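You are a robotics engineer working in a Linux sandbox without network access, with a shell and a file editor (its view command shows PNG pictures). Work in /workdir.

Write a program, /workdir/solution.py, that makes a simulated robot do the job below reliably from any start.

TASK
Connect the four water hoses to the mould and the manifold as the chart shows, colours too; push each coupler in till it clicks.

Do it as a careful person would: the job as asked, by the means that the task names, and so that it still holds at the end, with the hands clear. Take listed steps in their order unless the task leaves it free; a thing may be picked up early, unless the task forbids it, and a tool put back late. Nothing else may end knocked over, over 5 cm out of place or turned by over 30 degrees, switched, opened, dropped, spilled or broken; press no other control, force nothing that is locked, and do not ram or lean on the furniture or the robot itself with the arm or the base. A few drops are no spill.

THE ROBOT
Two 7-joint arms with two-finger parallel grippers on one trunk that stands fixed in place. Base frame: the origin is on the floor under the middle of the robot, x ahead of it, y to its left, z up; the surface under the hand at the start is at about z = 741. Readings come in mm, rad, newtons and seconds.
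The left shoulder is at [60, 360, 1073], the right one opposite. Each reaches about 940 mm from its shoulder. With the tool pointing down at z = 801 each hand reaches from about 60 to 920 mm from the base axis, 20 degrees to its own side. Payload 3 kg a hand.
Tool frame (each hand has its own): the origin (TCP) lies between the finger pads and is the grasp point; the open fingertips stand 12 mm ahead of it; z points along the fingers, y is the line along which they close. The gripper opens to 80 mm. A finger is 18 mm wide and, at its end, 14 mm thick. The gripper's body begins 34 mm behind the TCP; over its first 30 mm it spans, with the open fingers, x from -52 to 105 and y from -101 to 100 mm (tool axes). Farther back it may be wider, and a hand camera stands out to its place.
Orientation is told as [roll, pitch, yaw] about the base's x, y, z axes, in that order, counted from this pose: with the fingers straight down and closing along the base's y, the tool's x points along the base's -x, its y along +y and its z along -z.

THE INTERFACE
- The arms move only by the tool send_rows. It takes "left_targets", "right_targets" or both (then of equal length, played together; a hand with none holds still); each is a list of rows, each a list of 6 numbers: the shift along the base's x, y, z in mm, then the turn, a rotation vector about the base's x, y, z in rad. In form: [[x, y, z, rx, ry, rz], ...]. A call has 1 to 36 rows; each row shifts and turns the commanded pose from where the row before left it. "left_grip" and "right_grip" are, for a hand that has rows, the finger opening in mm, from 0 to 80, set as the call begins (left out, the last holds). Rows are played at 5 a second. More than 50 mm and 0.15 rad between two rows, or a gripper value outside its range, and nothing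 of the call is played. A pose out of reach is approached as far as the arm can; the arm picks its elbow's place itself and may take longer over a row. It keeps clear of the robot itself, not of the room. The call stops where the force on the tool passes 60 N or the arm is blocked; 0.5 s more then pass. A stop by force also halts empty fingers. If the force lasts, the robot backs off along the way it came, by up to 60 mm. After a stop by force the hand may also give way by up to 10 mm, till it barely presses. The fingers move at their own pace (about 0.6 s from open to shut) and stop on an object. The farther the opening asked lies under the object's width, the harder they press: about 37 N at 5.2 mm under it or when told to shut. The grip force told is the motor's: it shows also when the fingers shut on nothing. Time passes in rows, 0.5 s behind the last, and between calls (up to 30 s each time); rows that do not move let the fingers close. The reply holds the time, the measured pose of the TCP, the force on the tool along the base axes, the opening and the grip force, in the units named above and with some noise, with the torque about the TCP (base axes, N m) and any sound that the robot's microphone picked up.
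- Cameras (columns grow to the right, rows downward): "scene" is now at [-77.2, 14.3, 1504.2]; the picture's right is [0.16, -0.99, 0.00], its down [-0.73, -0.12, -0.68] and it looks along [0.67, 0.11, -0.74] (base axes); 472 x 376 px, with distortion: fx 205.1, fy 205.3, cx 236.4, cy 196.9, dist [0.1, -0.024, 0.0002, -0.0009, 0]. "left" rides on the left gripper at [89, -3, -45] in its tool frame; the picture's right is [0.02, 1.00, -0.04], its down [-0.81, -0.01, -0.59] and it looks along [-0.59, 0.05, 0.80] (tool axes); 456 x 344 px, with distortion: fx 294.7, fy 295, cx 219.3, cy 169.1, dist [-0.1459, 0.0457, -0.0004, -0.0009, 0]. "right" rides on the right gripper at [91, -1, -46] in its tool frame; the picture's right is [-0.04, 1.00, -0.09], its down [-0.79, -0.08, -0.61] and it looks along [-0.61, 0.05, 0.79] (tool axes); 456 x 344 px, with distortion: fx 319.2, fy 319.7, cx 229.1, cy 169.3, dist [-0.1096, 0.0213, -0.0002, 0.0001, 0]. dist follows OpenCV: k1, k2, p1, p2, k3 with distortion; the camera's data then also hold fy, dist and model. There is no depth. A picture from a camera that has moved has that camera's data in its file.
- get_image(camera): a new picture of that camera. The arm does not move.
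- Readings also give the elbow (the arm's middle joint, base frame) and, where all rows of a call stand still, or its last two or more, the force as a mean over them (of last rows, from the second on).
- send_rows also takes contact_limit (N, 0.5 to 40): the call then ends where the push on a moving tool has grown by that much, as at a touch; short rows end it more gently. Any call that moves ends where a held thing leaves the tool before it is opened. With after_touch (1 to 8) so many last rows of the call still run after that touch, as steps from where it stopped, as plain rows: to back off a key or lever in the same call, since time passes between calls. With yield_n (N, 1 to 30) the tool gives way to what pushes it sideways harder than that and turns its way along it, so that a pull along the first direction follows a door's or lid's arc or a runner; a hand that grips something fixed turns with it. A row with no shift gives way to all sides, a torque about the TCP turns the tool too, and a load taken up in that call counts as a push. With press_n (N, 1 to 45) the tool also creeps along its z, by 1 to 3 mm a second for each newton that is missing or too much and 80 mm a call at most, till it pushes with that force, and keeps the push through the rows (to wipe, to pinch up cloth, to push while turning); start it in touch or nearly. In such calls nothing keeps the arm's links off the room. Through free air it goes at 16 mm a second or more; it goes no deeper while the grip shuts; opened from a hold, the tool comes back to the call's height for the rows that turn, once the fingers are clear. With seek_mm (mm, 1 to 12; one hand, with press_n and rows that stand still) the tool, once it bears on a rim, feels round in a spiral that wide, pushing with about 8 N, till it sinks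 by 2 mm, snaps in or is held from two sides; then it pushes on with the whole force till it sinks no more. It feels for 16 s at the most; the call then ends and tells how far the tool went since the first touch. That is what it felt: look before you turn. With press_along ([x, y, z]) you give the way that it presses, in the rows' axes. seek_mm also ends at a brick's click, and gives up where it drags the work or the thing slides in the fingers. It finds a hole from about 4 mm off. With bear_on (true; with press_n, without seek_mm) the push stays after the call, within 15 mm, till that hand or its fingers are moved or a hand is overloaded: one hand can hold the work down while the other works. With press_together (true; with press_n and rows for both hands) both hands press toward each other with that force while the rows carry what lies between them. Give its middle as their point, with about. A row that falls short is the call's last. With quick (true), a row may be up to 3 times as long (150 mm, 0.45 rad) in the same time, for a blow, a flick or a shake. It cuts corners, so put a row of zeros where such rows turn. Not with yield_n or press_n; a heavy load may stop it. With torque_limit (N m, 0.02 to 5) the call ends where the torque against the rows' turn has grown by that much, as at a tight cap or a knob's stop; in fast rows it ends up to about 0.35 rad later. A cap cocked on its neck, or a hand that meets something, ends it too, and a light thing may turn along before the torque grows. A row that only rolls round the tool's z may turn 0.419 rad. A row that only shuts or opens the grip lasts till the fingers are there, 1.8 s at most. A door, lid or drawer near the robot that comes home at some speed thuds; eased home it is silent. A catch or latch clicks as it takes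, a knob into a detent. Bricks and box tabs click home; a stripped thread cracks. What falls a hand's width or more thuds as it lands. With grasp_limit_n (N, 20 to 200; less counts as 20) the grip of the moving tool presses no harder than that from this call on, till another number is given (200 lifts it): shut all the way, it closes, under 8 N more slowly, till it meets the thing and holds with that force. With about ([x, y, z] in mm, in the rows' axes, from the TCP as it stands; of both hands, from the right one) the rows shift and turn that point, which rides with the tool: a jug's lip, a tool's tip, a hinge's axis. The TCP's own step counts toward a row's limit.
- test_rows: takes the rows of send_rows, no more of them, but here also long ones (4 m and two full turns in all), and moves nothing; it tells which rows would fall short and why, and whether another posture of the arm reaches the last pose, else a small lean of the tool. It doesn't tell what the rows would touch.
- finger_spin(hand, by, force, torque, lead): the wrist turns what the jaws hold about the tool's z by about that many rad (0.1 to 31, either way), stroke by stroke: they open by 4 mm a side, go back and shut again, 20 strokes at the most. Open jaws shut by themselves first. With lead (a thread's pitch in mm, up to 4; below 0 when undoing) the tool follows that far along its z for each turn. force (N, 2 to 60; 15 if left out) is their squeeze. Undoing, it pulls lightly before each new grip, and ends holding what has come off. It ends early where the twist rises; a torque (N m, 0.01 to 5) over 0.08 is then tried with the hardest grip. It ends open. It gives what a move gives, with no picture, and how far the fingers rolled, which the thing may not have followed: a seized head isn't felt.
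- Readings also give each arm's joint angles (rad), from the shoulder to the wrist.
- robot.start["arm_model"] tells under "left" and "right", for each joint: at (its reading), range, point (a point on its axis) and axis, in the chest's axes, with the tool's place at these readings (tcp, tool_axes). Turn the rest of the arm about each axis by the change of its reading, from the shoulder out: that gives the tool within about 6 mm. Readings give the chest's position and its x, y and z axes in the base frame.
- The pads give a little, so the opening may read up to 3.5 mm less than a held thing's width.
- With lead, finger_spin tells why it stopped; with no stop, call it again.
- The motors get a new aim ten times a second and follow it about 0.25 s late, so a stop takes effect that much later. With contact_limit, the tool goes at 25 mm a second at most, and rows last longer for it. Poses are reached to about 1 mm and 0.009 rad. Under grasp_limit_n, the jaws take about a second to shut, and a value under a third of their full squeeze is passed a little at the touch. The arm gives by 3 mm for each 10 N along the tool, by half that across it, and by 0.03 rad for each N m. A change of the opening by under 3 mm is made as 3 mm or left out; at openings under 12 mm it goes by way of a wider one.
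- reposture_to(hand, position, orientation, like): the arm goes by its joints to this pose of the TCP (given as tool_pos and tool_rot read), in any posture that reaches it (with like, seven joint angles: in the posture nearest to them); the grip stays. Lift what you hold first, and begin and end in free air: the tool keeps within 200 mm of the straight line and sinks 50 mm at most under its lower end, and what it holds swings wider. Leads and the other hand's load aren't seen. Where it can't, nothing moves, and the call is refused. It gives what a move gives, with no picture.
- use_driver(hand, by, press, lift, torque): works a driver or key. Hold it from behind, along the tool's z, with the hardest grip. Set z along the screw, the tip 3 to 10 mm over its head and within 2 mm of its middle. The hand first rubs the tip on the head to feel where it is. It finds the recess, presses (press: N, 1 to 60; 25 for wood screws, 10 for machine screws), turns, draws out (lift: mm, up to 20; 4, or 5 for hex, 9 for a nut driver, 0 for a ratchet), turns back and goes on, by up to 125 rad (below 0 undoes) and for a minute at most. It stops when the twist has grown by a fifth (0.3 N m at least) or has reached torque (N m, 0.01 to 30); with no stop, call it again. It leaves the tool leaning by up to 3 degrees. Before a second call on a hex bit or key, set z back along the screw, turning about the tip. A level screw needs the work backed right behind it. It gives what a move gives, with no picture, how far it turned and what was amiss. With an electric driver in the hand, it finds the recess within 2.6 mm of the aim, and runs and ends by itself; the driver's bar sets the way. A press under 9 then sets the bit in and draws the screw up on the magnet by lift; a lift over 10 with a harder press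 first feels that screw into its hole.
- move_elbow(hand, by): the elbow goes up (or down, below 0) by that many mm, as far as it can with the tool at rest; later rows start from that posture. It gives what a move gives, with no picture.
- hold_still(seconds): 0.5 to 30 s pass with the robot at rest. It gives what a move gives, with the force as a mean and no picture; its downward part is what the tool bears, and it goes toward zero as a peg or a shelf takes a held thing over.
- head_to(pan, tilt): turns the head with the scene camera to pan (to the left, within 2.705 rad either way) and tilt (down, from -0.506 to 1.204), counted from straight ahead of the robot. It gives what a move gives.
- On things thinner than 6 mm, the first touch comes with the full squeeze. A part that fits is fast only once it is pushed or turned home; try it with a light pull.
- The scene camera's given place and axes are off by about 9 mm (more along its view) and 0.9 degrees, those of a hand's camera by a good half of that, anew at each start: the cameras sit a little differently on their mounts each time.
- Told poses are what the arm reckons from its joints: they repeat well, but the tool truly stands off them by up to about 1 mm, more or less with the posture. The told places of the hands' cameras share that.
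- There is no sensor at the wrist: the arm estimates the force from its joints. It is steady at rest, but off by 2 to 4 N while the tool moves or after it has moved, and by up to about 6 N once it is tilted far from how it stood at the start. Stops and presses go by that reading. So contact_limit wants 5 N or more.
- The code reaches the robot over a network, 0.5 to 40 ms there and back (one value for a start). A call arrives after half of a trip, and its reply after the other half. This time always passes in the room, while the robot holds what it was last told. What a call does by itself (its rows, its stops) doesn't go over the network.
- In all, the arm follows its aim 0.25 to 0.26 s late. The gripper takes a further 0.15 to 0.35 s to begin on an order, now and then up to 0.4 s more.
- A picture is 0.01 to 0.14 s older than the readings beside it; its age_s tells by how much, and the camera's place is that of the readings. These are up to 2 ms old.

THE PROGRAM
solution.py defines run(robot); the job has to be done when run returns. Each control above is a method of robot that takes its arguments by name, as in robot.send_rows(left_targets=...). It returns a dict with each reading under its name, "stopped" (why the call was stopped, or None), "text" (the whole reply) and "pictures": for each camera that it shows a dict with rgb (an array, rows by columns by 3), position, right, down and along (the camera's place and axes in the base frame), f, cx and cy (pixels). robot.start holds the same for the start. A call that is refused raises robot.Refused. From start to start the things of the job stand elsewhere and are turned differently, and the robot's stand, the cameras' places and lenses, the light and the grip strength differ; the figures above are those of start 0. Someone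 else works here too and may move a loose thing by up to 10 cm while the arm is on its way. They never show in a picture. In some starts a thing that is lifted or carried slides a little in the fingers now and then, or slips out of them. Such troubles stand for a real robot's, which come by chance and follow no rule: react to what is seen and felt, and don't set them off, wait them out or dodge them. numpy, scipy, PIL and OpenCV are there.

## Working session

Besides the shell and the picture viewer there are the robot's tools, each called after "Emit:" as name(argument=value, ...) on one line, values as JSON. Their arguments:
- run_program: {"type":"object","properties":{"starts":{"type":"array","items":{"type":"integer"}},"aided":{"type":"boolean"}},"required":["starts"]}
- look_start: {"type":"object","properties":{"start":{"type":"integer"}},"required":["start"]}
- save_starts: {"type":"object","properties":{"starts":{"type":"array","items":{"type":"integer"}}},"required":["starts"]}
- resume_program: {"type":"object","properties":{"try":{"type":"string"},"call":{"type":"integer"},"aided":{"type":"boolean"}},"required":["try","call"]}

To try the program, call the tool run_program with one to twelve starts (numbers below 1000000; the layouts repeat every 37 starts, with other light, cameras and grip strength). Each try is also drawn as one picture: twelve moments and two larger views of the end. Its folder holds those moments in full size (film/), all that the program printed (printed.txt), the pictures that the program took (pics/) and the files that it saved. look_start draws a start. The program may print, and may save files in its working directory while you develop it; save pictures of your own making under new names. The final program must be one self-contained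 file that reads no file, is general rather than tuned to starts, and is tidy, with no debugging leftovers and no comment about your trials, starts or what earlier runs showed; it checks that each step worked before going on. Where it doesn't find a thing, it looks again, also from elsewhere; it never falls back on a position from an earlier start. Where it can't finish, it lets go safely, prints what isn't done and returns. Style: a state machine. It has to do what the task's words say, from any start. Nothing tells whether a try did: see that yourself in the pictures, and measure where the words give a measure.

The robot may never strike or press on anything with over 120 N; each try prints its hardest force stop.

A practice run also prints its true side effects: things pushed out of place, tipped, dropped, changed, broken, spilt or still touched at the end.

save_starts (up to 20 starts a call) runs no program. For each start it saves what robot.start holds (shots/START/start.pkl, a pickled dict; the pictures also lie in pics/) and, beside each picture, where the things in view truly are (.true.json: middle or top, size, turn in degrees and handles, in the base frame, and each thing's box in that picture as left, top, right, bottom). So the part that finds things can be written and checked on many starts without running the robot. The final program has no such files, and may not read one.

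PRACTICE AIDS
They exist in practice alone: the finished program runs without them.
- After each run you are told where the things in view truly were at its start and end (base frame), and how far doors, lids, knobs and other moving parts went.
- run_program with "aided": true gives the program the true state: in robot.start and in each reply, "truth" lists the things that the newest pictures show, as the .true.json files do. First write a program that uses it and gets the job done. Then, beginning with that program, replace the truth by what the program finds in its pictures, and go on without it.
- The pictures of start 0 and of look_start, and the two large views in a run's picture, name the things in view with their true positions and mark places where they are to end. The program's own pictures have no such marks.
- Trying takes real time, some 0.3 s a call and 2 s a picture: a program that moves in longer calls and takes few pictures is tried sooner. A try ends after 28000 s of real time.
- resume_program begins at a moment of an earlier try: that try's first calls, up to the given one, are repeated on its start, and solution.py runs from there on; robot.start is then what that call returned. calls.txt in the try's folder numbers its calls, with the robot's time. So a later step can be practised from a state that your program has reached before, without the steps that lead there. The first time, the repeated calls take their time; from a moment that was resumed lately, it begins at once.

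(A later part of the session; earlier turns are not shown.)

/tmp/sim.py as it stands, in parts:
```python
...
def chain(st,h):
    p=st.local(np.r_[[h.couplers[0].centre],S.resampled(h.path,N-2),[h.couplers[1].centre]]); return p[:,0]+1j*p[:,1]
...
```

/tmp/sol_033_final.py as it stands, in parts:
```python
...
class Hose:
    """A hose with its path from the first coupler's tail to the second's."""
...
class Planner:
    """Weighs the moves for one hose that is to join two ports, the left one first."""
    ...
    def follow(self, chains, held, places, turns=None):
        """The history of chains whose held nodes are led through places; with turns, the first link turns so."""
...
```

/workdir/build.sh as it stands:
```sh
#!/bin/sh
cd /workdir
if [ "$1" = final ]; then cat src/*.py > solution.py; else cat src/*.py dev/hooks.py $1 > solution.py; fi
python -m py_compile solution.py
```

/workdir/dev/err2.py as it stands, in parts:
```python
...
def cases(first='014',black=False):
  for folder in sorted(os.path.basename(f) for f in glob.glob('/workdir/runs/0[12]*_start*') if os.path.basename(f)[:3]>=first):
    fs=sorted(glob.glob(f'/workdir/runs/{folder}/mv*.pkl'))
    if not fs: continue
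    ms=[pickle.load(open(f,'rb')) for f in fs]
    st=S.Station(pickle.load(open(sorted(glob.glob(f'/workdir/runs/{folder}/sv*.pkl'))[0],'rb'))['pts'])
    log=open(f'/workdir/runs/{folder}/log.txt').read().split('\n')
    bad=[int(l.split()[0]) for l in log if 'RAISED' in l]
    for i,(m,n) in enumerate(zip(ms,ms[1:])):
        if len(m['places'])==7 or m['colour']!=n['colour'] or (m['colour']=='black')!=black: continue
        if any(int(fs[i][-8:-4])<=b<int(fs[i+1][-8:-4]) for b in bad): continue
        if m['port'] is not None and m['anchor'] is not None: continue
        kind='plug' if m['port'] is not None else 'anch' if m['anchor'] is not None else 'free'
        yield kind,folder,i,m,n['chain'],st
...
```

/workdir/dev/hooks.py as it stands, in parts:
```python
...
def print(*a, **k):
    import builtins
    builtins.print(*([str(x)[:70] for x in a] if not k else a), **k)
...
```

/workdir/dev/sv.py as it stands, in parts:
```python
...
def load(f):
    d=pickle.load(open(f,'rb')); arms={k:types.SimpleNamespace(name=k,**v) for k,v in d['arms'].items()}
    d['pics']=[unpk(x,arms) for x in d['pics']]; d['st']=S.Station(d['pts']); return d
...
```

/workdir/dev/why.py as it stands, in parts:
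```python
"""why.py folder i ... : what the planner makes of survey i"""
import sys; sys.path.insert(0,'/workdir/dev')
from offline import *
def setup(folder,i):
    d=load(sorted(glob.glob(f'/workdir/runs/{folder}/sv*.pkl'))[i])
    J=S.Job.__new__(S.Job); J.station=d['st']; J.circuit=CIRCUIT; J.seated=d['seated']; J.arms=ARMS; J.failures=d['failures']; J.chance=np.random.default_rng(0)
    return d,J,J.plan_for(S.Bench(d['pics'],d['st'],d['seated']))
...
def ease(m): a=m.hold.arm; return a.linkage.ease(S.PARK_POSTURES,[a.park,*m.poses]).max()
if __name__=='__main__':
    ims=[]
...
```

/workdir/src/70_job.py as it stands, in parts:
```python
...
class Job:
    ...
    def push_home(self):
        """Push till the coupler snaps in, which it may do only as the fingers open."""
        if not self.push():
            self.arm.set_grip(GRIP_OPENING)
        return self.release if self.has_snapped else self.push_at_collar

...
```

```bash
cd /workdir && cat dev/offline.py; nproc; cat > dev/hang.py <<'EOF'
"""after each first plug: does the free end hang, and what did the planner foresee?"""
import sys; sys.path.insert(0,'/workdir/dev')
from why import *
from multiprocessing import Pool
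def one(folder):
    out=[]
    svs=sorted(glob.glob(f'{folder}/sv*.pkl'))
    log=open(folder+'/log.txt').read()
    for i,f in enumerate(svs[:-1]):
        try: m=pickle.load(open(f.replace('/sv','/mv'),'rb'))
        except Exception: continue
        if m['port'] is None or m['anchor'] is not None: continue
        try:
            d,J,Ps=setup(folder.split('/')[-1],i+1)
        except Exception as e: continue
        P=[p for p in Ps if p.hose.anchor==m['port']]
        if not P: continue
        P=P[0]
        ch=m['chain'][::-1] if m['node'] else m['chain']
        Q=S.Planner.__new__(S.Planner); Q.hose=S.Hose(P.hose.path,P.hose.couplers,[])
        pl=np.r_[m['places'],1j*d['st'].port_ys[m['port']]-S.HEX_FRONT]; pl[0]=ch[0]
        h=Q.follow(ch[None],np.zeros(1,int),pl[None],np.r_[m['turns'],m['turns'][-1]][None])[:,0]
        out.append(dict(folder=folder.split('/')[-1],i=i,colour=m['colour'],port=m['port'],cost=m['cost'],hist=h,real=P.chain[::-1],seen=len(P.hose.in_sight),places=pl,turns=m['turns'],collar=log.count('push_at_collar')))
    return out
if __name__=='__main__':
    fs=[f for f in sorted(glob.glob('/workdir/runs/0[23]*')) if glob.glob(f+'/mv*.pkl')]
    with Pool(4) as p: R=sum(p.map(one,fs,1),[])
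    pickle.dump(R,open('/tmp/hang.pkl','wb')); print(len(R))
EOF
OMP_NUM_THREADS=1 timeout 570 python dev/hang.py; for f in runs/02[2-4]* runs/032* runs/034*; do echo -n "$(basename $f | sed 's/.*start//'):$(grep -c push_at_collar $f/log.txt) "; done
```

```text
"""closed loop of the planner on its own hose model: offline.py [names]"""
import sys; sys.path.insert(0,'/workdir/dev')
from hs import *
import time,os
DEG=S.DEG
rob=types.SimpleNamespace(start=pickle.load(open('/workdir/shots/0/start.pkl','rb')))
ARMS=[S.Arm(rob,n,[]) for n in ('left','right')]
def from_chain(st,col,ch,anchor,both=False):
    pts=np.array([st.spot(z,4) for z in ch])
    cs=[S.Coupler(col,st.spot(a,8.5),st.heading+np.angle(a-b)) for a,b in ((ch[0],ch[1]),(ch[-1],ch[-2]))]
    return S.Hose(pts[1:-1],cs,[] if both else cs if anchor is None else cs[:1],anchor)
def planners(st,loose,done,seated,rng,failures=()):
    out=[]
    for h in loose:
        h.burdens=[o for o in h.burdens or () if o in loose]
        pair=[tuple(p) for c,*p in CIRCUIT if c==h.colour and (h.anchor in p if h.anchor is not None else not set(p)&set(seated))][-1]
        out.append(S.Planner(h,pair,[o for o in loose+done if o is not h],st,seated,ARMS,list(failures),rng))
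    return out
COL=dict(black=(0,0,0),red=(0,0,255),blue=(255,80,0))
def draw(st,hoses):
    im=np.full((215,500,3),190,np.uint8); line(im,np.array([[-285,600],[-285,-800]]),(90,90,90))
    for (x0,x1),(y0,y1),_ in st.boxes(): cv2.rectangle(im,tuple(px([x0,y0])[0]),tuple(px([x1,y1])[0]),(90,90,90))
    for h in hoses:
        line(im,st.local(h.path),COL[h.colour],2)
        for c in h.couplers: line(im,st.local(c.point(np.array([-25,20]))),(0,170,220),4)
    return im
def predict(P,m):
    st=P.station
    places=np.array([[P.chain[m.hold.node]]+[st.flat(p.point) for p in m.route[1:]]]); turns=np.array([[p.yaw-m.grasp.yaw for p in m.route]])
    if len(m.route)==7: return hoisted(P.chain,m.hold.node,places[0,-1],turns[0,-1])
    if m.port is not None:
        ch=P.chain[::-1] if m.hold.node else P.chain
        return P.follow(ch[None],np.array([0]),np.c_[places,[-11.5+1j*st.port_ys[m.port]]],np.c_[turns,turns[:,-1]])[-1,0][::-1]
    held=np.array([m.hold.node]); r=P.follow(P.chain[None],held,places)[-1]
    return P.follow(r,held,np.full((1,2),np.nan))[-1,0]
if __name__=='__main__':
  if not os.path.exists('/tmp/init.pkl'): pickle.dump([(d['name'],d['st'],hoses_of(d)[1]) for d in initial()],open('/tmp/init.pkl','wb'))
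  ims=[]
  for name,st,loose in pickle.load(open('/tmp/init.pkl','rb')):
    if sys.argv[1:] and name not in sys.argv[1:]: continue
    done=[];seated={};rng=np.random.default_rng(0);shifts=0;out=[];t=time.time()
    for it in range(18):
        if not loose: break
        m=next(S.best_moves(planners(st,loose,done,seated,rng),shifts),None)
        if m is None: out.append('STUCK'); break
        P=m.planner; h=P.hose; r=predict(P,m)
        tag=f"{m.hold.arm.name[0].upper()}{h.colour[:3]}"+(f">{'123456SR'[m.port]}" if m.port is not None else f"{'~^'[len(m.route)==7]}{m.hold.node}")+f":{m.cost:.1f}"; out.append(tag)
        im=draw(st,loose+done); line(im,st.local([p.point for p in m.route]),(255,255,255)); cline(im,r,(0,160,0)); cv2.putText(im,name+' '+tag,(4,14),0,.5,(0,0,0),1)
        if m.port is None or m.cost>1.1: ims.append(im)
        loose.remove(h)
        if m.port is None: shifts+=1; loose.append(from_chain(st,h.colour,r,h.anchor))
        else:
            shifts=0; seated[m.port]=h.colour
            (loose if h.anchor is None else done).append(from_chain(st,h.colour,r,m.port,h.anchor is not None))
    print(name,f'{time.time()-t:.0f}s',*out,flush=True)
  mont(ims[:16],4,os.environ.get('OUT','/workdir/v/m.png'),sc=.75)
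2
236
117:0 126:0 131:1 134:0 74:0 75:0 83:0 86:0 90:0 92:0 95:0 96:0 111:0 132:0 163:0 168:0 171:0 42:0 45:8 47:0 50:0 54:0 81:0 93:0 130:1 171:0 41:0 45:8 78:0 82:0 25:0 31:0 62:0 68:0 34:0 36:5 71:0 
```

```bash
cd /workdir && python - <<'EOF'
import pickle,numpy as np
R=pickle.load(open('/tmp/hang.pkl','rb'))
for col in ('blue','red','black'):
    r=[x for x in R if x['colour']==col]
    d=np.array([-x['real'][-1].real for x in r]); m=np.array([-x['real'].real.min() for x in r])
    print(col,len(r),'end>285',(d>285).sum(),'any>300',(m>300).sum(),'unseen',sum(x['seen']==0 for x in r))
for x in R:
    if -x['real'].real.min()>285 or not x['seen']:
        h=x['hist']
        print(x['folder'],x['i'],x['colour'],x['port'],'cost %.1f'%x['cost'],'pred end',np.round(h[-1,-1]),'maxdepth %.0f'%-h[:,-1].real.min(),'start end',np.round(h[0,-1]),'real end',np.round(x['real'][-1]),'max %.0f'%-x['real'].real.min(),x['seen'], np.round(x['places'][[0,1,2,3]]), np.round(np.degrees(x['turns'][-1])))
EOF
for f in runs/01[5-7]* runs/02[01]*; do echo -n "$(basename $f | sed 's/.*start//'):$(grep -c 'push_at_collar' $f/log.txt 2>/dev/null) "; done
```

```text
blue 59 end>285 1 any>300 1 unseen 1
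red 59 end>285 1 any>300 1 unseen 1
black 118 end>285 0 any>300 0 unseen 0
022_start74 3 blue 3 cost 0.8 pred end (-233-252j) maxdepth 233 start end (-205-218j) real end (-454-11j) max 454 0 [-238.+229.j -238.+229.j -130.+176.j -130. -24.j] -98.0
032_start31 3 red 5 cost 0.5 pred end (-247-360j) maxdepth 247 start end (-244-353j) real end (-453-102j) max 453 0 [-196. +64.j -196. +64.j -130. -20.j -130.-120.j] -59.0
0:0 1:0 11:0 12:0 4:0 7:0 0:0 4:0 5:0 6:0 8:0 9:0 10:0 13:0 14:0 15:0 16:0 17:0 18:0 19:0 20:0 21:0 22:0 23:0 16:1 37:0 43:0 44:0 49:0 52:0 55:0 56:0 57:0 60:0 38:1 39:3 40:0 41:0 48:0 51:0 58:0 59:0 80:0 89:2 94:1 97:0 
```

```bash
cd /workdir && ./build.sh final && wc -l solution.py && awk 'length>120' src/*.py | wc -l && grep -c "dev hooks" solution.py; ls runs | sed 's/.*start//' | sort -un | tr '\n' ' '; cp solution.py /tmp/sol_039_final.py; rm -rf /tmp/src_039; cp -r src /tmp/src_039
```

```text
1854 solution.py
0
0
0 1 2 3 4 5 6 7 8 9 10 11 12 13 14 15 16 17 18 19 20 21 22 23 24 25 26 27 28 29 30 31 32 33 34 35 36 37 38 39 40 41 42 43 44 45 47 48 49 50 51 52 54 55 56 57 58 59 60 62 63 66 68 69 70 71 74 75 78 80 81 82 83 86 89 90 92 93 94 95 96 97 111 117 119 126 130 131 132 134 163 168 171 179 216 321 
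```

Emit:
run_program(starts=[108,72,73,253,358,154,400,401,402,403,398,407])

```text
start 108: the program ran to its end; ended at 1294 s after 775 calls; force stops 0; side effects: none; picture: runs/039_start108/film.png
truly, at the start (base frame, mm): blue water hose middle [597.0, -159.0, 748.0]; blue hose coupler middle [611.0, 62.0, 752.0], turned -1.0 degrees; blue hose coupler middle [631.0, -376.0, 752.0], turned -159.0 degrees; red water hose middle [580.0, -125.0, 751.0]; red hose coupler middle [699.0, 61.0, 752.0], turned -40.0 degrees; red hose coupler middle [495.0, -331.0, 752.0], turned 156.0 degrees; black water hose middle [715.0, 223.0, 748.0]; black hose coupler middle [825.0, 179.0, 752.0], turned -137.0 degrees; black hose coupler middle [763.0, 111.0, 752.0], turned -133.0 degrees; black water hose middle [514.0, -470.0, 748.0]; black hose coupler middle [618.0, -513.0, 752.0], turned -132.0 degrees; black hose coupler middle [596.0, -544.0, 752.0], turned -112.0 degrees
truly, at the end (base frame, mm): blue water hose middle [560.0, -191.0, 775.0]; blue hose coupler middle [680.0, -88.0, 795.0], turned -97.0 degrees; blue hose coupler middle [652.0, -319.0, 795.0], turned -97.0 degrees; red water hose middle [544.0, -270.0, 778.0]; red hose coupler middle [668.0, -183.0, 795.0], turned -97.0 degrees; red hose coupler middle [644.0, -385.0, 795.0], turned -97.0 degrees; black water hose middle [583.0, 20.0, 783.0]; black hose coupler middle [697.0, 55.0, 795.0], turned -97.0 degrees; black hose coupler middle [686.0, -40.0, 795.0], turned -97.0 degrees; black water hose middle [577.0, -51.0, 781.0]; black hose coupler middle [691.0, 7.0, 795.0], turned -97.0 degrees; black hose coupler middle [674.0, -135.0, 795.0], turned -97.0 degrees
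Setback: the left hand did not arrive (stopped in row 8 (left hand): the held thing left the tool; the commanded pose is now the measured one)
All four hoses are connected.

start 72: the program ran to its end; ended at 1688 s after 898 calls; force stops 0; side effects: none; picture: runs/039_start72/film.png
truly, at the start (base frame, mm): blue water hose middle [705.0, 142.0, 740.0]; blue hose coupler middle [611.0, 337.0, 744.0], turned 43.0 degrees; blue hose coupler middle [710.0, -76.0, 740.0], turned 166.0 degrees; red water hose middle [532.0, -62.0, 736.0]; red hose coupler middle [525.0, 160.0, 740.0], turned 12.0 degrees; red hose coupler middle [490.0, -280.0, 740.0], turned 160.0 degrees; black water hose middle [654.0, 323.0, 737.0]; black hose coupler middle [773.0, 321.0, 740.0], turned -113.0 degrees; black hose coupler middle [738.0, 238.0, 740.0], turned -116.0 degrees; black water hose middle [579.0, -249.0, 737.0]; black hose coupler middle [710.0, -200.0, 740.0], turned -88.0 degrees; black hose coupler middle [646.0, -368.0, 740.0], turned -128.0 degrees
truly, at the end (base frame, mm): blue water hose middle [642.0, -60.0, 763.0]; red water hose middle [632.0, -142.0, 767.0]; red hose coupler middle [749.0, -45.0, 783.0], turned -93.0 degrees; red hose coupler middle [740.0, -248.0, 783.0], turned -93.0 degrees; black water hose middle [648.0, 150.0, 773.0]; black hose coupler middle [760.0, 194.0, 783.0], turned -93.0 degrees; black hose coupler middle [756.0, 98.0, 783.0], turned -93.0 degrees; black water hose middle [648.0, 80.0, 769.0]; black hose coupler middle [758.0, 146.0, 783.0], turned -93.0 degrees
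Setback: the left hand did not arrive (stopped in row 6 (left hand): the force on the tool changed by as much as was asked; the commanded pose now lies on the row's line, as far along as the tool got)
Setback: the left hand did not arrive (stopped in row 4 (left hand): the held thing left the tool; the commanded pose is now the measured one)
Setback: the right hand did not arrive (stopped in row 4 (right hand): the held thing left the tool; the commanded pose is now the measured one)
Setback: the left hand did not arrive (stopped in row 3 (left hand): the held thing left the tool; the commanded pose is now the measured one)
Setback: the left hand did not arrive (fell short)
Setback: the left hand did not arrive (stopped in row 5 (left hand): the held thing left the tool; the commanded pose is now the measured one)
All four hoses are connected.

start 73: the program ran to its end; ended at 1133 s after 583 calls; force stops 0; side effects: none; picture: runs/039_start73/film.png
truly, at the start (base frame, mm): blue water hose middle [632.0, 72.0, 753.0]; blue hose coupler middle [585.0, 284.0, 754.0], turned 3.0 degrees; blue hose coupler middle [752.0, -111.0, 754.0], turned -139.0 degrees; red water hose middle [606.0, 70.0, 750.0]; red hose coupler middle [717.0, 254.0, 754.0], turned -42.0 degrees; red hose coupler middle [595.0, -143.0, 754.0], turned -167.0 degrees; black water hose middle [724.0, 443.0, 750.0]; black hose coupler middle [816.0, 515.0, 754.0], turned -76.0 degrees; black hose coupler middle [836.0, 454.0, 754.0], turned -59.0 degrees; black water hose middle [704.0, -322.0, 750.0]; black hose coupler middle [801.0, -252.0, 754.0], turned -76.0 degrees; black hose coupler middle [825.0, -354.0, 754.0], turned -86.0 degrees
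truly, at the end (base frame, mm): blue water hose middle [657.0, 15.0, 776.0]; blue hose coupler middle [751.0, 140.0, 797.0], turned -84.0 degrees; blue hose coupler middle [776.0, -91.0, 797.0], turned -84.0 degrees; red water hose middle [660.0, -69.0, 778.0]; red hose coupler middle [761.0, 45.0, 797.0], turned -84.0 degrees; red hose coupler middle [783.0, -157.0, 797.0], turned -84.0 degrees; black water hose middle [631.0, 223.0, 785.0]; black hose coupler middle [735.0, 283.0, 797.0], turned -84.0 degrees; black hose coupler middle [746.0, 188.0, 797.0], turned -84.0 degrees; black water hose middle [642.0, 153.0, 782.0]; black hose coupler middle [740.0, 236.0, 797.0], turned -84.0 degrees; black hose coupler middle [756.0, 93.0, 797.0], turned -84.0 degrees
All four hoses are connected.

start 253: the program ran to its end; ended at 1050 s after 566 calls; force stops 0; side effects: none; picture: runs/039_start253/film.png
truly, at the start (base frame, mm): blue water hose middle [468.0, 0.0, 744.0]; blue hose coupler middle [424.0, 220.0, 748.0], turned 14.0 degrees; blue hose coupler middle [535.0, -213.0, 748.0], turned -156.0 degrees; red water hose middle [307.0, -55.0, 744.0]; red hose coupler middle [421.0, 104.0, 748.0], turned -63.0 degrees; red hose coupler middle [335.0, -261.0, 748.0], turned -159.0 degrees; black water hose middle [634.0, 327.0, 744.0]; black hose coupler middle [758.0, 299.0, 748.0], turned -122.0 degrees; black hose coupler middle [682.0, 218.0, 748.0], turned -131.0 degrees; black water hose middle [300.0, -385.0, 747.0]; black hose coupler middle [403.0, -318.0, 748.0], turned -80.0 degrees; black hose coupler middle [415.0, -432.0, 748.0], turned -82.0 degrees
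truly, at the end (base frame, mm): blue water hose middle [462.0, -79.0, 770.0]; blue hose coupler middle [582.0, 21.0, 791.0], turned -97.0 degrees; blue hose coupler middle [554.0, -210.0, 791.0], turned -97.0 degrees; red water hose middle [447.0, -161.0, 773.0]; red hose coupler middle [570.0, -74.0, 791.0], turned -97.0 degrees; red hose coupler middle [546.0, -276.0, 791.0], turned -97.0 degrees; black water hose middle [484.0, 128.0, 782.0]; black hose coupler middle [599.0, 164.0, 791.0], turned -97.0 degrees; black hose coupler middle [587.0, 69.0, 791.0], turned -97.0 degrees; black water hose middle [480.0, 63.0, 780.0]; black hose coupler middle [593.0, 116.0, 791.0], turned -97.0 degrees; black hose coupler middle [576.0, -27.0, 791.0], turned -97.0 degrees
Setback: the left hand did not arrive (stopped in row 4 (left hand): the held thing left the tool; the commanded pose is now the measured one)
All four hoses are connected.

start 358: the program ran to its end; ended at 1165 s after 646 calls; force stops 0; side effects: none; picture: runs/039_start358/film.png
truly, at the start (base frame, mm): blue water hose middle [578.0, 13.0, 738.0]; blue hose coupler middle [598.0, 235.0, 741.0], turned -7.0 degrees; blue hose coupler middle [596.0, -209.0, 741.0], turned -174.0 degrees; red water hose middle [352.0, 112.0, 738.0]; red hose coupler middle [398.0, 317.0, 741.0], turned -30.0 degrees; red hose coupler middle [426.0, -86.0, 741.0], turned -147.0 degrees; black water hose middle [606.0, 374.0, 738.0]; black hose coupler middle [718.0, 392.0, 741.0], turned -105.0 degrees; black hose coupler middle [710.0, 310.0, 741.0], turned -103.0 degrees; black water hose middle [516.0, -315.0, 738.0]; black hose coupler middle [625.0, -279.0, 741.0], turned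 -97.0 degrees; black hose coupler middle [629.0, -352.0, 741.0], turned -86.0 degrees
truly, at the end (base frame, mm): blue water hose middle [488.0, -51.0, 765.0]; blue hose coupler middle [596.0, 65.0, 785.0], turned -90.0 degrees; blue hose coupler middle [595.0, -168.0, 785.0], turned -90.0 degrees; red water hose middle [483.0, -132.0, 767.0]; red hose coupler middle [595.0, -31.0, 785.0], turned -90.0 degrees; red hose coupler middle [595.0, -234.0, 785.0], turned -90.0 degrees; black water hose middle [486.0, 161.0, 773.0]; black hose coupler middle [596.0, 209.0, 785.0], turned -90.0 degrees; black hose coupler middle [596.0, 113.0, 785.0], turned -90.0 degrees; black water hose middle [489.0, 89.0, 771.0]; black hose coupler middle [596.0, 161.0, 785.0], turned -90.0 degrees; black hose coupler middle [596.0, 17.0, 785.0], turned -90.0 degrees
Setback: the left hand did not arrive (stopped in row 4 (left hand): the held thing left the tool; the commanded pose is now the measured one)
All four hoses are connected.

start 154: the program ran to its end; ended at 1236 s after 653 calls; force stops 0; side effects: none; picture: runs/039_start154/film.png
truly, at the start (base frame, mm): blue water hose middle [447.0, -61.0, 747.0]; blue hose coupler middle [467.0, 152.0, 751.0], turned -20.0 degrees; blue hose coupler middle [527.0, -261.0, 751.0], turned -147.0 degrees; red water hose middle [533.0, 91.0, 747.0]; red hose coupler middle [582.0, 309.0, 751.0], turned -16.0 degrees; red hose coupler middle [528.0, -131.0, 751.0], turned -175.0 degrees; black water hose middle [568.0, 280.0, 757.0]; black hose coupler middle [666.0, 364.0, 751.0], turned -70.0 degrees; black hose coupler middle [682.0, 243.0, 751.0], turned -78.0 degrees; black water hose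 middle [455.0, -441.0, 747.0]; black hose coupler middle [553.0, -382.0, 751.0], turned -79.0 degrees; black hose coupler middle [564.0, -423.0, 751.0], turned -61.0 degrees
truly, at the end (base frame, mm): blue water hose middle [487.0, -65.0, 773.0]; blue hose coupler middle [605.0, 40.0, 794.0], turned -96.0 degrees; blue hose coupler middle [582.0, -192.0, 794.0], turned -96.0 degrees; red water hose middle [474.0, -144.0, 775.0]; red hose coupler middle [596.0, -55.0, 794.0], turned -96.0 degrees; red hose coupler middle [575.0, -257.0, 794.0], turned -96.0 degrees; black water hose middle [506.0, 149.0, 790.0]; black hose coupler middle [620.0, 184.0, 794.0], turned -96.0 degrees; black hose coupler middle [610.0, 88.0, 794.0], turned -96.0 degrees; black water hose middle [501.0, 75.0, 781.0]; black hose coupler middle [615.0, 136.0, 794.0], turned -96.0 degrees; black hose coupler middle [600.0, -7.0, 794.0], turned -96.0 degrees
All four hoses are connected.

start 400: the program ran to its end; ended at 904 s after 509 calls; force stops 0; side effects: none; picture: runs/039_start400/film.png
truly, at the start (base frame, mm): blue water hose middle [505.0, 121.0, 739.0]; blue hose coupler middle [509.0, 344.0, 741.0], turned -7.0 degrees; blue hose coupler middle [516.0, -101.0, 741.0], turned 176.0 degrees; red water hose middle [388.0, 12.0, 737.0]; red hose coupler middle [444.0, 215.0, 741.0], turned -27.0 degrees; red hose coupler middle [475.0, -163.0, 741.0], turned -120.0 degrees; black water hose middle [500.0, 320.0, 737.0]; black hose coupler middle [564.0, 421.0, 741.0], turned -54.0 degrees; black hose coupler middle [617.0, 348.0, 741.0], turned -54.0 degrees; black water hose middle [540.0, -278.0, 737.0]; black hose coupler middle [617.0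, -198.0, 741.0], turned -77.0 degrees; black hose coupler middle [662.0, -264.0, 741.0], turned -66.0 degrees
truly, at the end (base frame, mm): blue water hose middle [552.0, -30.0, 763.0]; blue hose coupler middle [659.0, 87.0, 784.0], turned -90.0 degrees; blue hose coupler middle [660.0, -146.0, 784.0], turned -90.0 degrees; red water hose middle [547.0, -109.0, 766.0]; red hose coupler middle [659.0, -9.0, 784.0], turned -90.0 degrees; red hose coupler middle [660.0, -212.0, 784.0], turned -90.0 degrees; black water hose middle [549.0, 182.0, 772.0]; black hose coupler middle [658.0, 231.0, 784.0], turned -90.0 degrees; black hose coupler middle [659.0, 135.0, 784.0], turned -90.0 degrees; black water hose middle [552.0, 106.0, 769.0]; black hose coupler middle [658.0, 183.0, 784.0], turned -90.0 degrees; black hose coupler middle [659.0, 39.0, 784.0], turned -90.0 degrees
All four hoses are connected.

start 401: the program ran to its end; ended at 1009 s after 555 calls; force stops 0; side effects: none; picture: runs/039_start401/film.png
truly, at the start (base frame, mm): blue water hose middle [488.0, -13.0, 744.0]; blue hose coupler middle [426.0, 200.0, 748.0], turned 31.0 degrees; blue hose coupler middle [539.0, -231.0, 748.0], turned -164.0 degrees; red water hose middle [307.0, -52.0, 744.0]; red hose coupler middle [422.0, 105.0, 748.0], turned -65.0 degrees; red hose coupler middle [333.0, -258.0, 748.0], turned -162.0 degrees; black water hose middle [633.0, 326.0, 744.0]; black hose coupler middle [759.0, 299.0, 748.0], turned -119.0 degrees; black hose coupler middle [682.0, 218.0, 748.0], turned -131.0 degrees; black water hose middle [300.0, -386.0, 747.0]; black hose coupler middle [403.0, -318.0, 748.0], turned -78.0 degrees; black hose coupler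 middle [414.0, -433.0, 748.0], turned -81.0 degrees
truly, at the end (base frame, mm): blue water hose middle [462.0, -80.0, 771.0]; blue hose coupler middle [582.0, 21.0, 791.0], turned -97.0 degrees; blue hose coupler middle [554.0, -210.0, 791.0], turned -97.0 degrees; red water hose middle [447.0, -161.0, 773.0]; red hose coupler middle [570.0, -74.0, 791.0], turned -97.0 degrees; red hose coupler middle [546.0, -276.0, 791.0], turned -97.0 degrees; black water hose middle [484.0, 128.0, 782.0]; black hose coupler middle [599.0, 164.0, 791.0], turned -97.0 degrees; black hose coupler middle [587.0, 69.0, 791.0], turned -97.0 degrees; black water hose middle [480.0, 62.0, 781.0]; black hose coupler middle [593.0, 116.0, 791.0], turned -97.0 degrees; black hose coupler middle [576.0, -26.0, 791.0], turned -97.0 degrees
Setback: the fingers closed to 0.0 mm
All four hoses are connected.

start 402: the program ran to its end; ended at 1058 s after 578 calls; force stops 0; side effects: none; picture: runs/039_start402/film.png
truly, at the start (base frame, mm): blue water hose middle [475.0, 60.0, 748.0]; blue hose coupler middle [518.0, 272.0, 752.0], turned -17.0 degrees; blue hose coupler middle [544.0, -134.0, 752.0], turned -136.0 degrees; red water hose middle [565.0, 160.0, 748.0]; red hose coupler middle [470.0, 324.0, 752.0], turned 69.0 degrees; red hose coupler middle [501.0, -36.0, 752.0], turned 141.0 degrees; black water hose middle [550.0, 437.0, 748.0]; black hose coupler middle [659.0, 432.0, 752.0], turned -116.0 degrees; black hose coupler middle [653.0, 378.0, 752.0], turned -102.0 degrees; black water hose middle [701.0, -416.0, 748.0]; black hose coupler middle [688.0, -283.0, 752.0], turned -10.0 degrees; black hose coupler middle [787.0, -343.0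, 752.0], turned -18.0 degrees
truly, at the end (base frame, mm): blue water hose middle [539.0, 3.0, 775.0]; blue hose coupler middle [632.0, 131.0, 795.0], turned -83.0 degrees; blue hose coupler middle [659.0, -100.0, 795.0], turned -83.0 degrees; red water hose middle [543.0, -78.0, 778.0]; red hose coupler middle [643.0, 36.0, 795.0], turned -83.0 degrees; red hose coupler middle [667.0, -166.0, 795.0], turned -83.0 degrees; black water hose middle [512.0, 212.0, 783.0]; black hose coupler middle [615.0, 274.0, 795.0], turned -83.0 degrees; black hose coupler middle [626.0, 179.0, 795.0], turned -83.0 degrees; black water hose middle [523.0, 142.0, 780.0]; black hose coupler middle [620.0, 226.0, 795.0], turned -83.0 degrees; black hose coupler middle [637.0, 83.0, 795.0], turned -83.0 degrees
All four hoses are connected.

start 403: the program ran to its end; ended at 894 s after 500 calls; force stops 0; side effects: none; picture: runs/039_start403/film.png
truly, at the start (base frame, mm): blue water hose middle [600.0, -71.0, 746.0]; blue hose coupler middle [581.0, 151.0, 746.0], turned 1.0 degrees; blue hose coupler middle [658.0, -286.0, 746.0], turned -161.0 degrees; red water hose middle [613.0, -60.0, 743.0]; red hose coupler middle [697.0, 148.0, 746.0], turned -23.0 degrees; red hose coupler middle [551.0, -274.0, 746.0], turned 165.0 degrees; black water hose middle [545.0, 286.0, 743.0]; black hose coupler middle [664.0, 260.0, 746.0], turned -128.0 degrees; black hose coupler middle [604.0, 180.0, 746.0], turned -126.0 degrees; black water hose middle [642.0, -537.0, 743.0]; black hose coupler middle [671.0, -421.0, 746.0], turned -31.0 degrees; black hose coupler middle [694.0, -451.0, 746.0], turned -5.0 degrees
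truly, at the end (base frame, mm): blue water hose middle [584.0, -114.0, 773.0]; blue hose coupler middle [697.0, -2.0, 790.0], turned -92.0 degrees; blue hose coupler middle [688.0, -235.0, 790.0], turned -92.0 degrees; red water hose middle [578.0, -196.0, 768.0]; red hose coupler middle [693.0, -98.0, 790.0], turned -92.0 degrees; red hose coupler middle [685.0, -301.0, 790.0], turned -92.0 degrees; black water hose middle [591.0, 97.0, 778.0]; black hose coupler middle [702.0, 141.0, 790.0], turned -92.0 degrees; black hose coupler middle [699.0, 45.0, 790.0], turned -92.0 degrees; black water hose middle [591.0, 25.0, 776.0]; black hose coupler middle [701.0, 93.0, 790.0], turned -92.0 degrees; black hose coupler middle [695.0, -50.0, 790.0], turned -92.0 degrees
All four hoses are connected.

start 398: the program ran to its end; ended at 996 s after 549 calls; force stops 0; side effects: none; picture: runs/039_start398/film.png
truly, at the start (base frame, mm): blue water hose middle [515.0, 30.0, 747.0]; blue hose coupler middle [494.0, 253.0, 751.0], turned 6.0 degrees; blue hose coupler middle [561.0, -189.0, 751.0], turned -162.0 degrees; red water hose middle [369.0, 56.0, 747.0]; red hose coupler middle [371.0, 280.0, 751.0], turned 4.0 degrees; red hose coupler middle [351.0, -168.0, 751.0], turned 173.0 degrees; black water hose middle [551.0, 428.0, 747.0]; black hose coupler middle [655.0, 491.0, 751.0], turned -78.0 degrees; black hose coupler middle [665.0, 410.0, 751.0], turned -77.0 degrees; black water hose middle [408.0, -341.0, 747.0]; black hose coupler middle [465.0, -239.0, 751.0], turned -55.0 degrees; black hose coupler middle [525.0, -307.0, 751.0], turned -51.0 degrees
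truly, at the end (base frame, mm): blue water hose middle [477.0, -13.0, 773.0]; blue hose coupler middle [579.0, 106.0, 794.0], turned -88.0 degrees; blue hose coupler middle [589.0, -127.0, 794.0], turned -88.0 degrees; red water hose middle [475.0, -96.0, 776.0]; red hose coupler middle [583.0, 10.0, 794.0], turned -88.0 degrees; red hose coupler middle [591.0, -193.0, 794.0], turned -88.0 degrees; black water hose middle [466.0, 197.0, 782.0]; black hose coupler middle [573.0, 250.0, 794.0], turned -88.0 degrees; black hose coupler middle [577.0, 154.0, 794.0], turned -88.0 degrees; black water hose middle [472.0, 126.0, 779.0]; black hose coupler middle [575.0, 202.0, 794.0], turned -88.0 degrees; black hose coupler middle [581.0, 58.0, 794.0], turned -88.0 degrees
All four hoses are connected.

start 407: the program ran to its end; ended at 1035 s after 571 calls; force stops 0; side effects: none; picture: runs/039_start407/film.png
truly, at the start (base frame, mm): blue water hose middle [627.0, 68.0, 746.0]; blue hose coupler middle [595.0, 289.0, 749.0], turned 7.0 degrees; blue hose coupler middle [683.0, -149.0, 749.0], turned -164.0 degrees; red water hose middle [622.0, -71.0, 752.0]; red hose coupler middle [646.0, 145.0, 749.0], turned 14.0 degrees; red hose coupler middle [576.0, -289.0, 750.0], turned 176.0 degrees; black water hose middle [605.0, 400.0, 746.0]; black hose coupler middle [704.0, 461.0, 749.0], turned -83.0 degrees; black hose coupler middle [717.0, 401.0, 749.0], turned -63.0 degrees; black water hose middle [531.0, -273.0, 746.0]; black hose coupler middle [649.0, -255.0, 749.0], turned -103.0 degrees; black hose coupler middle [628.0, -343.0, 749.0], turned -103.0 degrees
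truly, at the end (base frame, mm): blue water hose middle [580.0, 9.0, 771.0]; blue hose coupler middle [687.0, 123.0, 793.0], turned -90.0 degrees; blue hose coupler middle [686.0, -110.0, 793.0], turned -90.0 degrees; red water hose middle [574.0, -74.0, 776.0]; red hose coupler middle [687.0, 27.0, 793.0], turned -90.0 degrees; red hose coupler middle [686.0, -176.0, 793.0], turned -90.0 degrees; black water hose middle [577.0, 219.0, 780.0]; black hose coupler middle [687.0, 267.0, 793.0], turned -90.0 degrees; black hose coupler middle [687.0, 171.0, 793.0], turned -90.0 degrees; black water hose middle [580.0, 147.0, 777.0]; black hose coupler middle [687.0, 219.0, 793.0], turned -90.0 degrees; black hose coupler middle [687.0, 75.0, 793.0], turned -90.0 degrees
Setback: the left hand did not arrive (stopped in row 9 (left hand): the force on the tool changed by as much as was asked; the commanded pose now lies on the row's line, as far along as the tool got)
All four hoses are connected.
```

View /workdir/runs/039_start72/film.png

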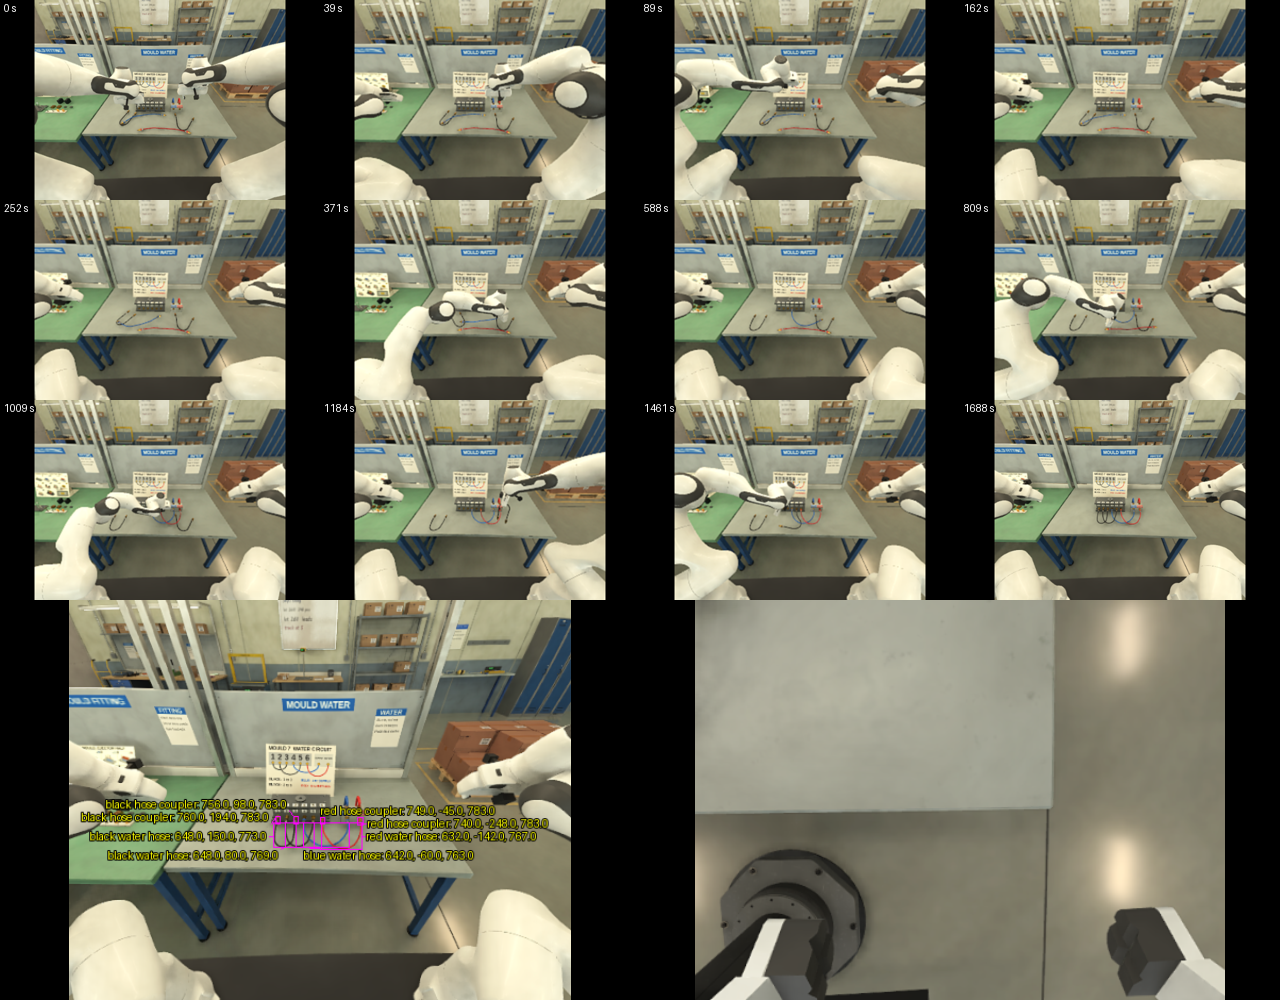

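```bash
cd /workdir; cmp solution.py /tmp/sol_039_final.py && echo same; ls runs/039_start72/pics | tail -8; cat dev/fin.py; cat dev/lg.sh; cat dev/ll.py
```

```text
same
946_left.json
946_left.png
949_left.json
949_left.png
953_right.json
953_right.png
956_right.json
956_right.png
"""fin.py FOLDER x1 y1 z heading_deg [first last] : survey mosaics of a final-build run (x1,y1,z = seated coupler in port 1)"""
import glob,json,sys
sys.path.insert(0,'/workdir/dev')
from offline import *
folder=sys.argv[1]; x,y,z,h=map(float,sys.argv[2:6]); lo,hi=map(int,sys.argv[6:8]) if sys.argv[6:] else (0,32)
inw=S.direction(h*DEG); left=np.cross(S.UP,inw)
st=S.Station(np.array([[x,y,z]+11.5*inw+(py-120)*left for py in (120,72,24,-24,-72,-120,-257,-323)]))
fs=sorted(glob.glob(f'/workdir/runs/{folder}/pics/*.png'),key=lambda f:int(f.split('/')[-1].split('_')[0]))
sv=[f for f in fs[20:] if json.load(open(f[:-4]+'.json'))['position'][2]>st.bench_z+390]
ims=[]
for i in range(0,len(sv)-3,4)[lo:hi]:
    ps=[frompng(f) for f in sv[i:i+4]]
    for p,f in zip(ps,sv[i:i+4]):
        a=ARMS['right' in f]; p.arm.__dict__.update(camera_axes=a.camera_axes,camera_place=a.camera_place)
    im=mosaic(dict(st=st,pics=ps,seated={})); cv2.putText(im,f"#{i//4} c{sv[i].split('/')[-1].split('_')[0]}",(4,24),0,.9,(0,255,255),2); ims.append(im)
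mont(ims,4,sc=400/ims[0].shape[1])
#!/bin/sh
# short log: numbered moves and troubles
for r in "$@"; do echo "== $r"; awk '/ choose .*route/{sub(/ choose t=[0-9]+ cpu[0-9]+/,""); gsub(/ anchor None| port None| lean 25| lean 0| skew 0|route /,""); gsub(/  +/," "); gsub(/\[ /,"["); print "#" n++, $0; next} /RAISED|reposture|pop|END|thud|push_home|grip_in_port|Traceback|Error/{print substr($0,1,130)} /^    call/&&!/heard=snap|pop|thud/{print substr($0,1,12), substr($0,index($0,"heard"))}' runs/$r/log.txt; done
"""ll.py RUN : one line of moves and troubles per start"""
import sys,glob,re
for f in sorted(sum((glob.glob(f'/workdir/runs/{r}*/log.txt') for r in sys.argv[1:]),[])):
    out=[];n=0;t=''
    for l in open(f):
        m=re.match(r'(\d+) choose t=\d+ cpu(\d+) (\w)\w+ (\w+) node (\d+) anchor (\w+) port (\w+) cost (\S+)',l)
        if m:
            out.append(f"#{n}{m[3].upper()}{m[4][:3]}"+(f">{'123456SR'[int(m[7])]}" if m[7]!='None' else f"{'~^'[l.count('@')==7]}{m[5]}")+(f":{m[8]}" if float(m[8])>1.5 else '')); n+=1
            k=re.search(r' skew -?([1-9]\d)',l); out[-1]+=f'/{k[1]}' if k else ''
        elif 'RAISED' in l: out.append('!['+' '.join(l.split()[:2])+' '+re.sub(r'the \w+ hand did not arrive |stopped in row \d+ \(\w+ hand\): ','',l.split('(',1)[1])[1:48].strip()+']')
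        elif re.search('heard=.*(pop|thud)',l): out.append('!'+re.search('heard=(.*) F=',l)[1].upper()+'@'+l.split()[1])
        elif 'reposture' in l or 'test:' in l: out.append(l.split()[0].upper())
        elif 'grip_in_port' in l or 'push_at_collar' in l: out.append(l.split()[1].upper())
        elif re.match('END|Traceback|.*Error',l): out.append(l.strip())
    print(f.split('/')[-2],*out)
```

```bash
cd /workdir && python - <<'EOF'
from PIL import Image
W=Image.new('RGB',(456*2,344*2))
for i,f in enumerate(['946_left','949_left','953_right','956_right']): W.paste(Image.open(f'runs/039_start72/pics/{f}.png'),(456*(i%2),344*(i//2)))
W.save('v/m.png')
EOF
./build.sh
```

```text
(no output)
```

View /workdir/v/m.png

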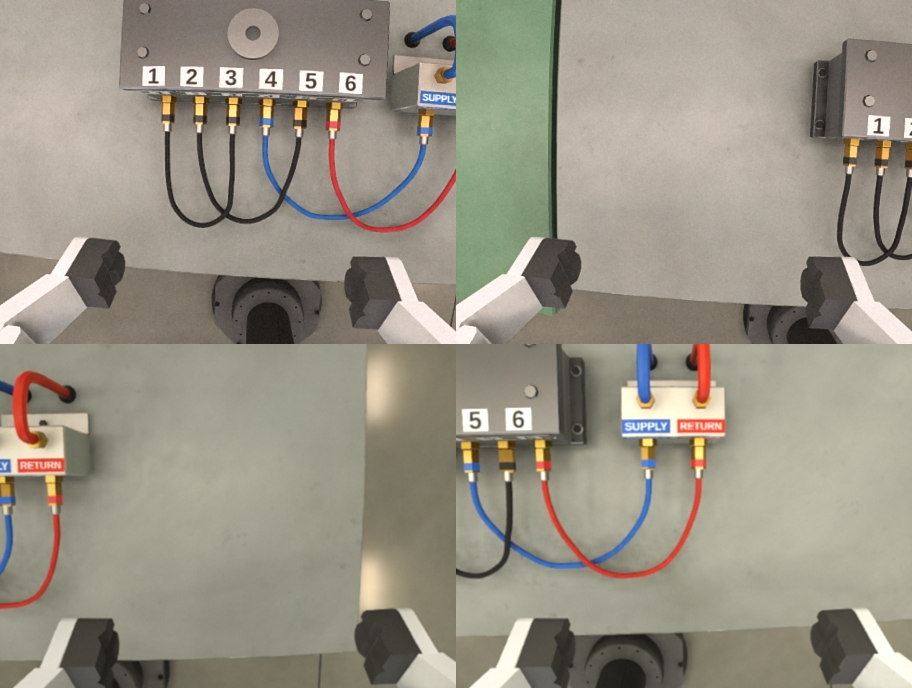

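Emit:
run_program(starts=[72,108,358,407])

```text
start 72: the program ran to its end; ended at 1591 s after 805 calls; force stops 0; side effects: none; picture: runs/040_start72/film.png
truly, at the start (base frame, mm): blue water hose middle [705.0, 142.0, 740.0]; blue hose coupler middle [611.0, 337.0, 744.0], turned 43.0 degrees; blue hose coupler middle [710.0, -76.0, 740.0], turned 166.0 degrees; red water hose middle [532.0, -62.0, 736.0]; red hose coupler middle [525.0, 160.0, 740.0], turned 12.0 degrees; red hose coupler middle [490.0, -280.0, 740.0], turned 160.0 degrees; black water hose middle [654.0, 323.0, 737.0]; black hose coupler middle [773.0, 321.0, 740.0], turned -113.0 degrees; black hose coupler middle [738.0, 238.0, 740.0], turned -116.0 degrees; black water hose middle [579.0, -249.0, 737.0]; black hose coupler middle [710.0, -200.0, 740.0], turned -88.0 degrees; black hose coupler middle [646.0, -368.0, 740.0], turned -128.0 degrees
truly, at the end (base frame, mm): blue water hose middle [641.0, -62.0, 764.0]; blue hose coupler middle [753.0, 50.0, 783.0], turned -93.0 degrees; red water hose middle [632.0, -141.0, 767.0]; red hose coupler middle [740.0, -248.0, 783.0], turned -93.0 degrees; black water hose middle [648.0, 150.0, 772.0]; black hose coupler middle [760.0, 194.0, 783.0], turned -93.0 degrees; black hose coupler middle [756.0, 98.0, 783.0], turned -93.0 degrees; black water hose middle [648.0, 79.0, 769.0]; black hose coupler middle [758.0, 146.0, 783.0], turned -93.0 degrees
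Setback: the left hand did not arrive (stopped in row 17 (left hand): 
Setback: the left hand did not arrive (stopped in row 5 (left hand): t
Setback: the left hand did not arrive (stopped in row 3 (left hand): t
All four hoses are connected.

start 108: the program ran to its end; ended at 1146 s after 645 calls; force stops 0; side effects: none; picture: runs/040_start108/film.png
truly, at the start (base frame, mm): blue water hose middle [597.0, -159.0, 748.0]; blue hose coupler middle [611.0, 62.0, 752.0], turned -1.0 degrees; blue hose coupler middle [631.0, -376.0, 752.0], turned -159.0 degrees; red water hose middle [580.0, -125.0, 751.0]; red hose coupler middle [699.0, 61.0, 752.0], turned -40.0 degrees; red hose coupler middle [495.0, -331.0, 752.0], turned 156.0 degrees; black water hose middle [715.0, 223.0, 748.0]; black hose coupler middle [825.0, 179.0, 752.0], turned -137.0 degrees; black hose coupler middle [763.0, 111.0, 752.0], turned -133.0 degrees; black water hose middle [514.0, -470.0, 748.0]; black hose coupler middle [618.0, -513.0, 752.0], turned -132.0 degrees; black hose coupler middle [596.0, -544.0, 752.0], turned -112.0 degrees
truly, at the end (base frame, mm): blue water hose middle [560.0, -190.0, 775.0]; blue hose coupler middle [680.0, -88.0, 795.0], turned -97.0 degrees; blue hose coupler middle [652.0, -319.0, 795.0], turned -97.0 degrees; red water hose middle [545.0, -270.0, 777.0]; red hose coupler middle [668.0, -183.0, 795.0], turned -97.0 degrees; red hose coupler middle [644.0, -385.0, 795.0], turned -97.0 degrees; black water hose middle [583.0, 20.0, 783.0]; black hose coupler middle [697.0, 55.0, 795.0], turned -97.0 degrees; black hose coupler middle [686.0, -40.0, 795.0], turned -97.0 degrees; black water hose middle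 [577.0, -52.0, 781.0]; black hose coupler middle [691.0, 7.0, 795.0], turned -97.0 degrees; black hose coupler middle [674.0, -135.0, 795.0], turned -97.0 degrees
All four hoses are connected.

start 358: the program ran to its end; ended at 1023 s after 562 calls; force stops 0; side effects: none; picture: runs/040_start358/film.png
truly, at the start (base frame, mm): blue water hose middle [578.0, 13.0, 738.0]; blue hose coupler middle [598.0, 235.0, 741.0], turned -7.0 degrees; blue hose coupler middle [596.0, -209.0, 741.0], turned -174.0 degrees; red water hose middle [352.0, 112.0, 738.0]; red hose coupler middle [398.0, 317.0, 741.0], turned -30.0 degrees; red hose coupler middle [426.0, -86.0, 741.0], turned -147.0 degrees; black water hose middle [606.0, 374.0, 738.0]; black hose coupler middle [718.0, 392.0, 741.0], turned -105.0 degrees; black hose coupler middle [710.0, 310.0, 741.0], turned -103.0 degrees; black water hose middle [516.0, -315.0, 738.0]; black hose coupler middle [625.0, -279.0, 741.0], turned -97.0 degrees; black hose coupler middle [629.0, -352.0, 741.0], turned -86.0 degrees
truly, at the end (base frame, mm): blue water hose middle [488.0, -53.0, 764.0]; blue hose coupler middle [596.0, 65.0, 785.0], turned -90.0 degrees; blue hose coupler middle [595.0, -168.0, 785.0], turned -90.0 degrees; red water hose middle [483.0, -133.0, 766.0]; red hose coupler middle [595.0, -31.0, 785.0], turned -90.0 degrees; red hose coupler middle [595.0, -234.0, 785.0], turned -90.0 degrees; black water hose middle [486.0, 160.0, 773.0]; black hose coupler middle [596.0, 209.0, 785.0], turned -90.0 degrees; black hose coupler middle [596.0, 113.0, 785.0], turned -90.0 degrees; black water hose middle [489.0, 89.0, 771.0]; black hose coupler middle [596.0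, 161.0, 785.0], turned -90.0 degrees; black hose coupler middle [596.0, 17.0, 785.0], turned -90.0 degrees
All four hoses are connected.

start 407: the program ran to its end; ended at 1260 s after 713 calls; force stops 0; side effects: none; picture: runs/040_start407/film.png
truly, at the start (base frame, mm): blue water hose middle [627.0, 68.0, 746.0]; blue hose coupler middle [595.0, 289.0, 749.0], turned 7.0 degrees; blue hose coupler middle [683.0, -149.0, 749.0], turned -164.0 degrees; red water hose middle [622.0, -71.0, 752.0]; red hose coupler middle [646.0, 145.0, 749.0], turned 14.0 degrees; red hose coupler middle [576.0, -289.0, 750.0], turned 176.0 degrees; black water hose middle [605.0, 400.0, 746.0]; black hose coupler middle [704.0, 461.0, 749.0], turned -83.0 degrees; black hose coupler middle [717.0, 401.0, 749.0], turned -63.0 degrees; black water hose middle [531.0, -273.0, 746.0]; black hose coupler middle [649.0, -255.0, 749.0], turned -103.0 degrees; black hose coupler middle [628.0, -343.0, 749.0], turned -103.0 degrees
truly, at the end (base frame, mm): blue water hose middle [579.0, 7.0, 775.0]; blue hose coupler middle [687.0, 123.0, 793.0], turned -90.0 degrees; blue hose coupler middle [686.0, -110.0, 793.0], turned -90.0 degrees; red water hose middle [575.0, -74.0, 771.0]; red hose coupler middle [687.0, 27.0, 793.0], turned -90.0 degrees; red hose coupler middle [686.0, -176.0, 793.0], turned -90.0 degrees; black water hose middle [577.0, 218.0, 781.0]; black hose coupler middle [687.0, 267.0, 793.0], turned -90.0 degrees; black hose coupler middle [687.0, 171.0, 793.0], turned -90.0 degrees; black water hose middle [580.0, 147.0, 779.0]; black hose coupler middle [687.0, 219.0, 793.0], turned -90.0 degrees; black hose coupler middle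 [687.0, 75.0, 793.0], turned -90.0 degrees
Setback: the left hand did not arrive (fell short)
Setback: the left hand did not arrive (stopped in row 3 (left hand): t
All four hoses are connected.
```

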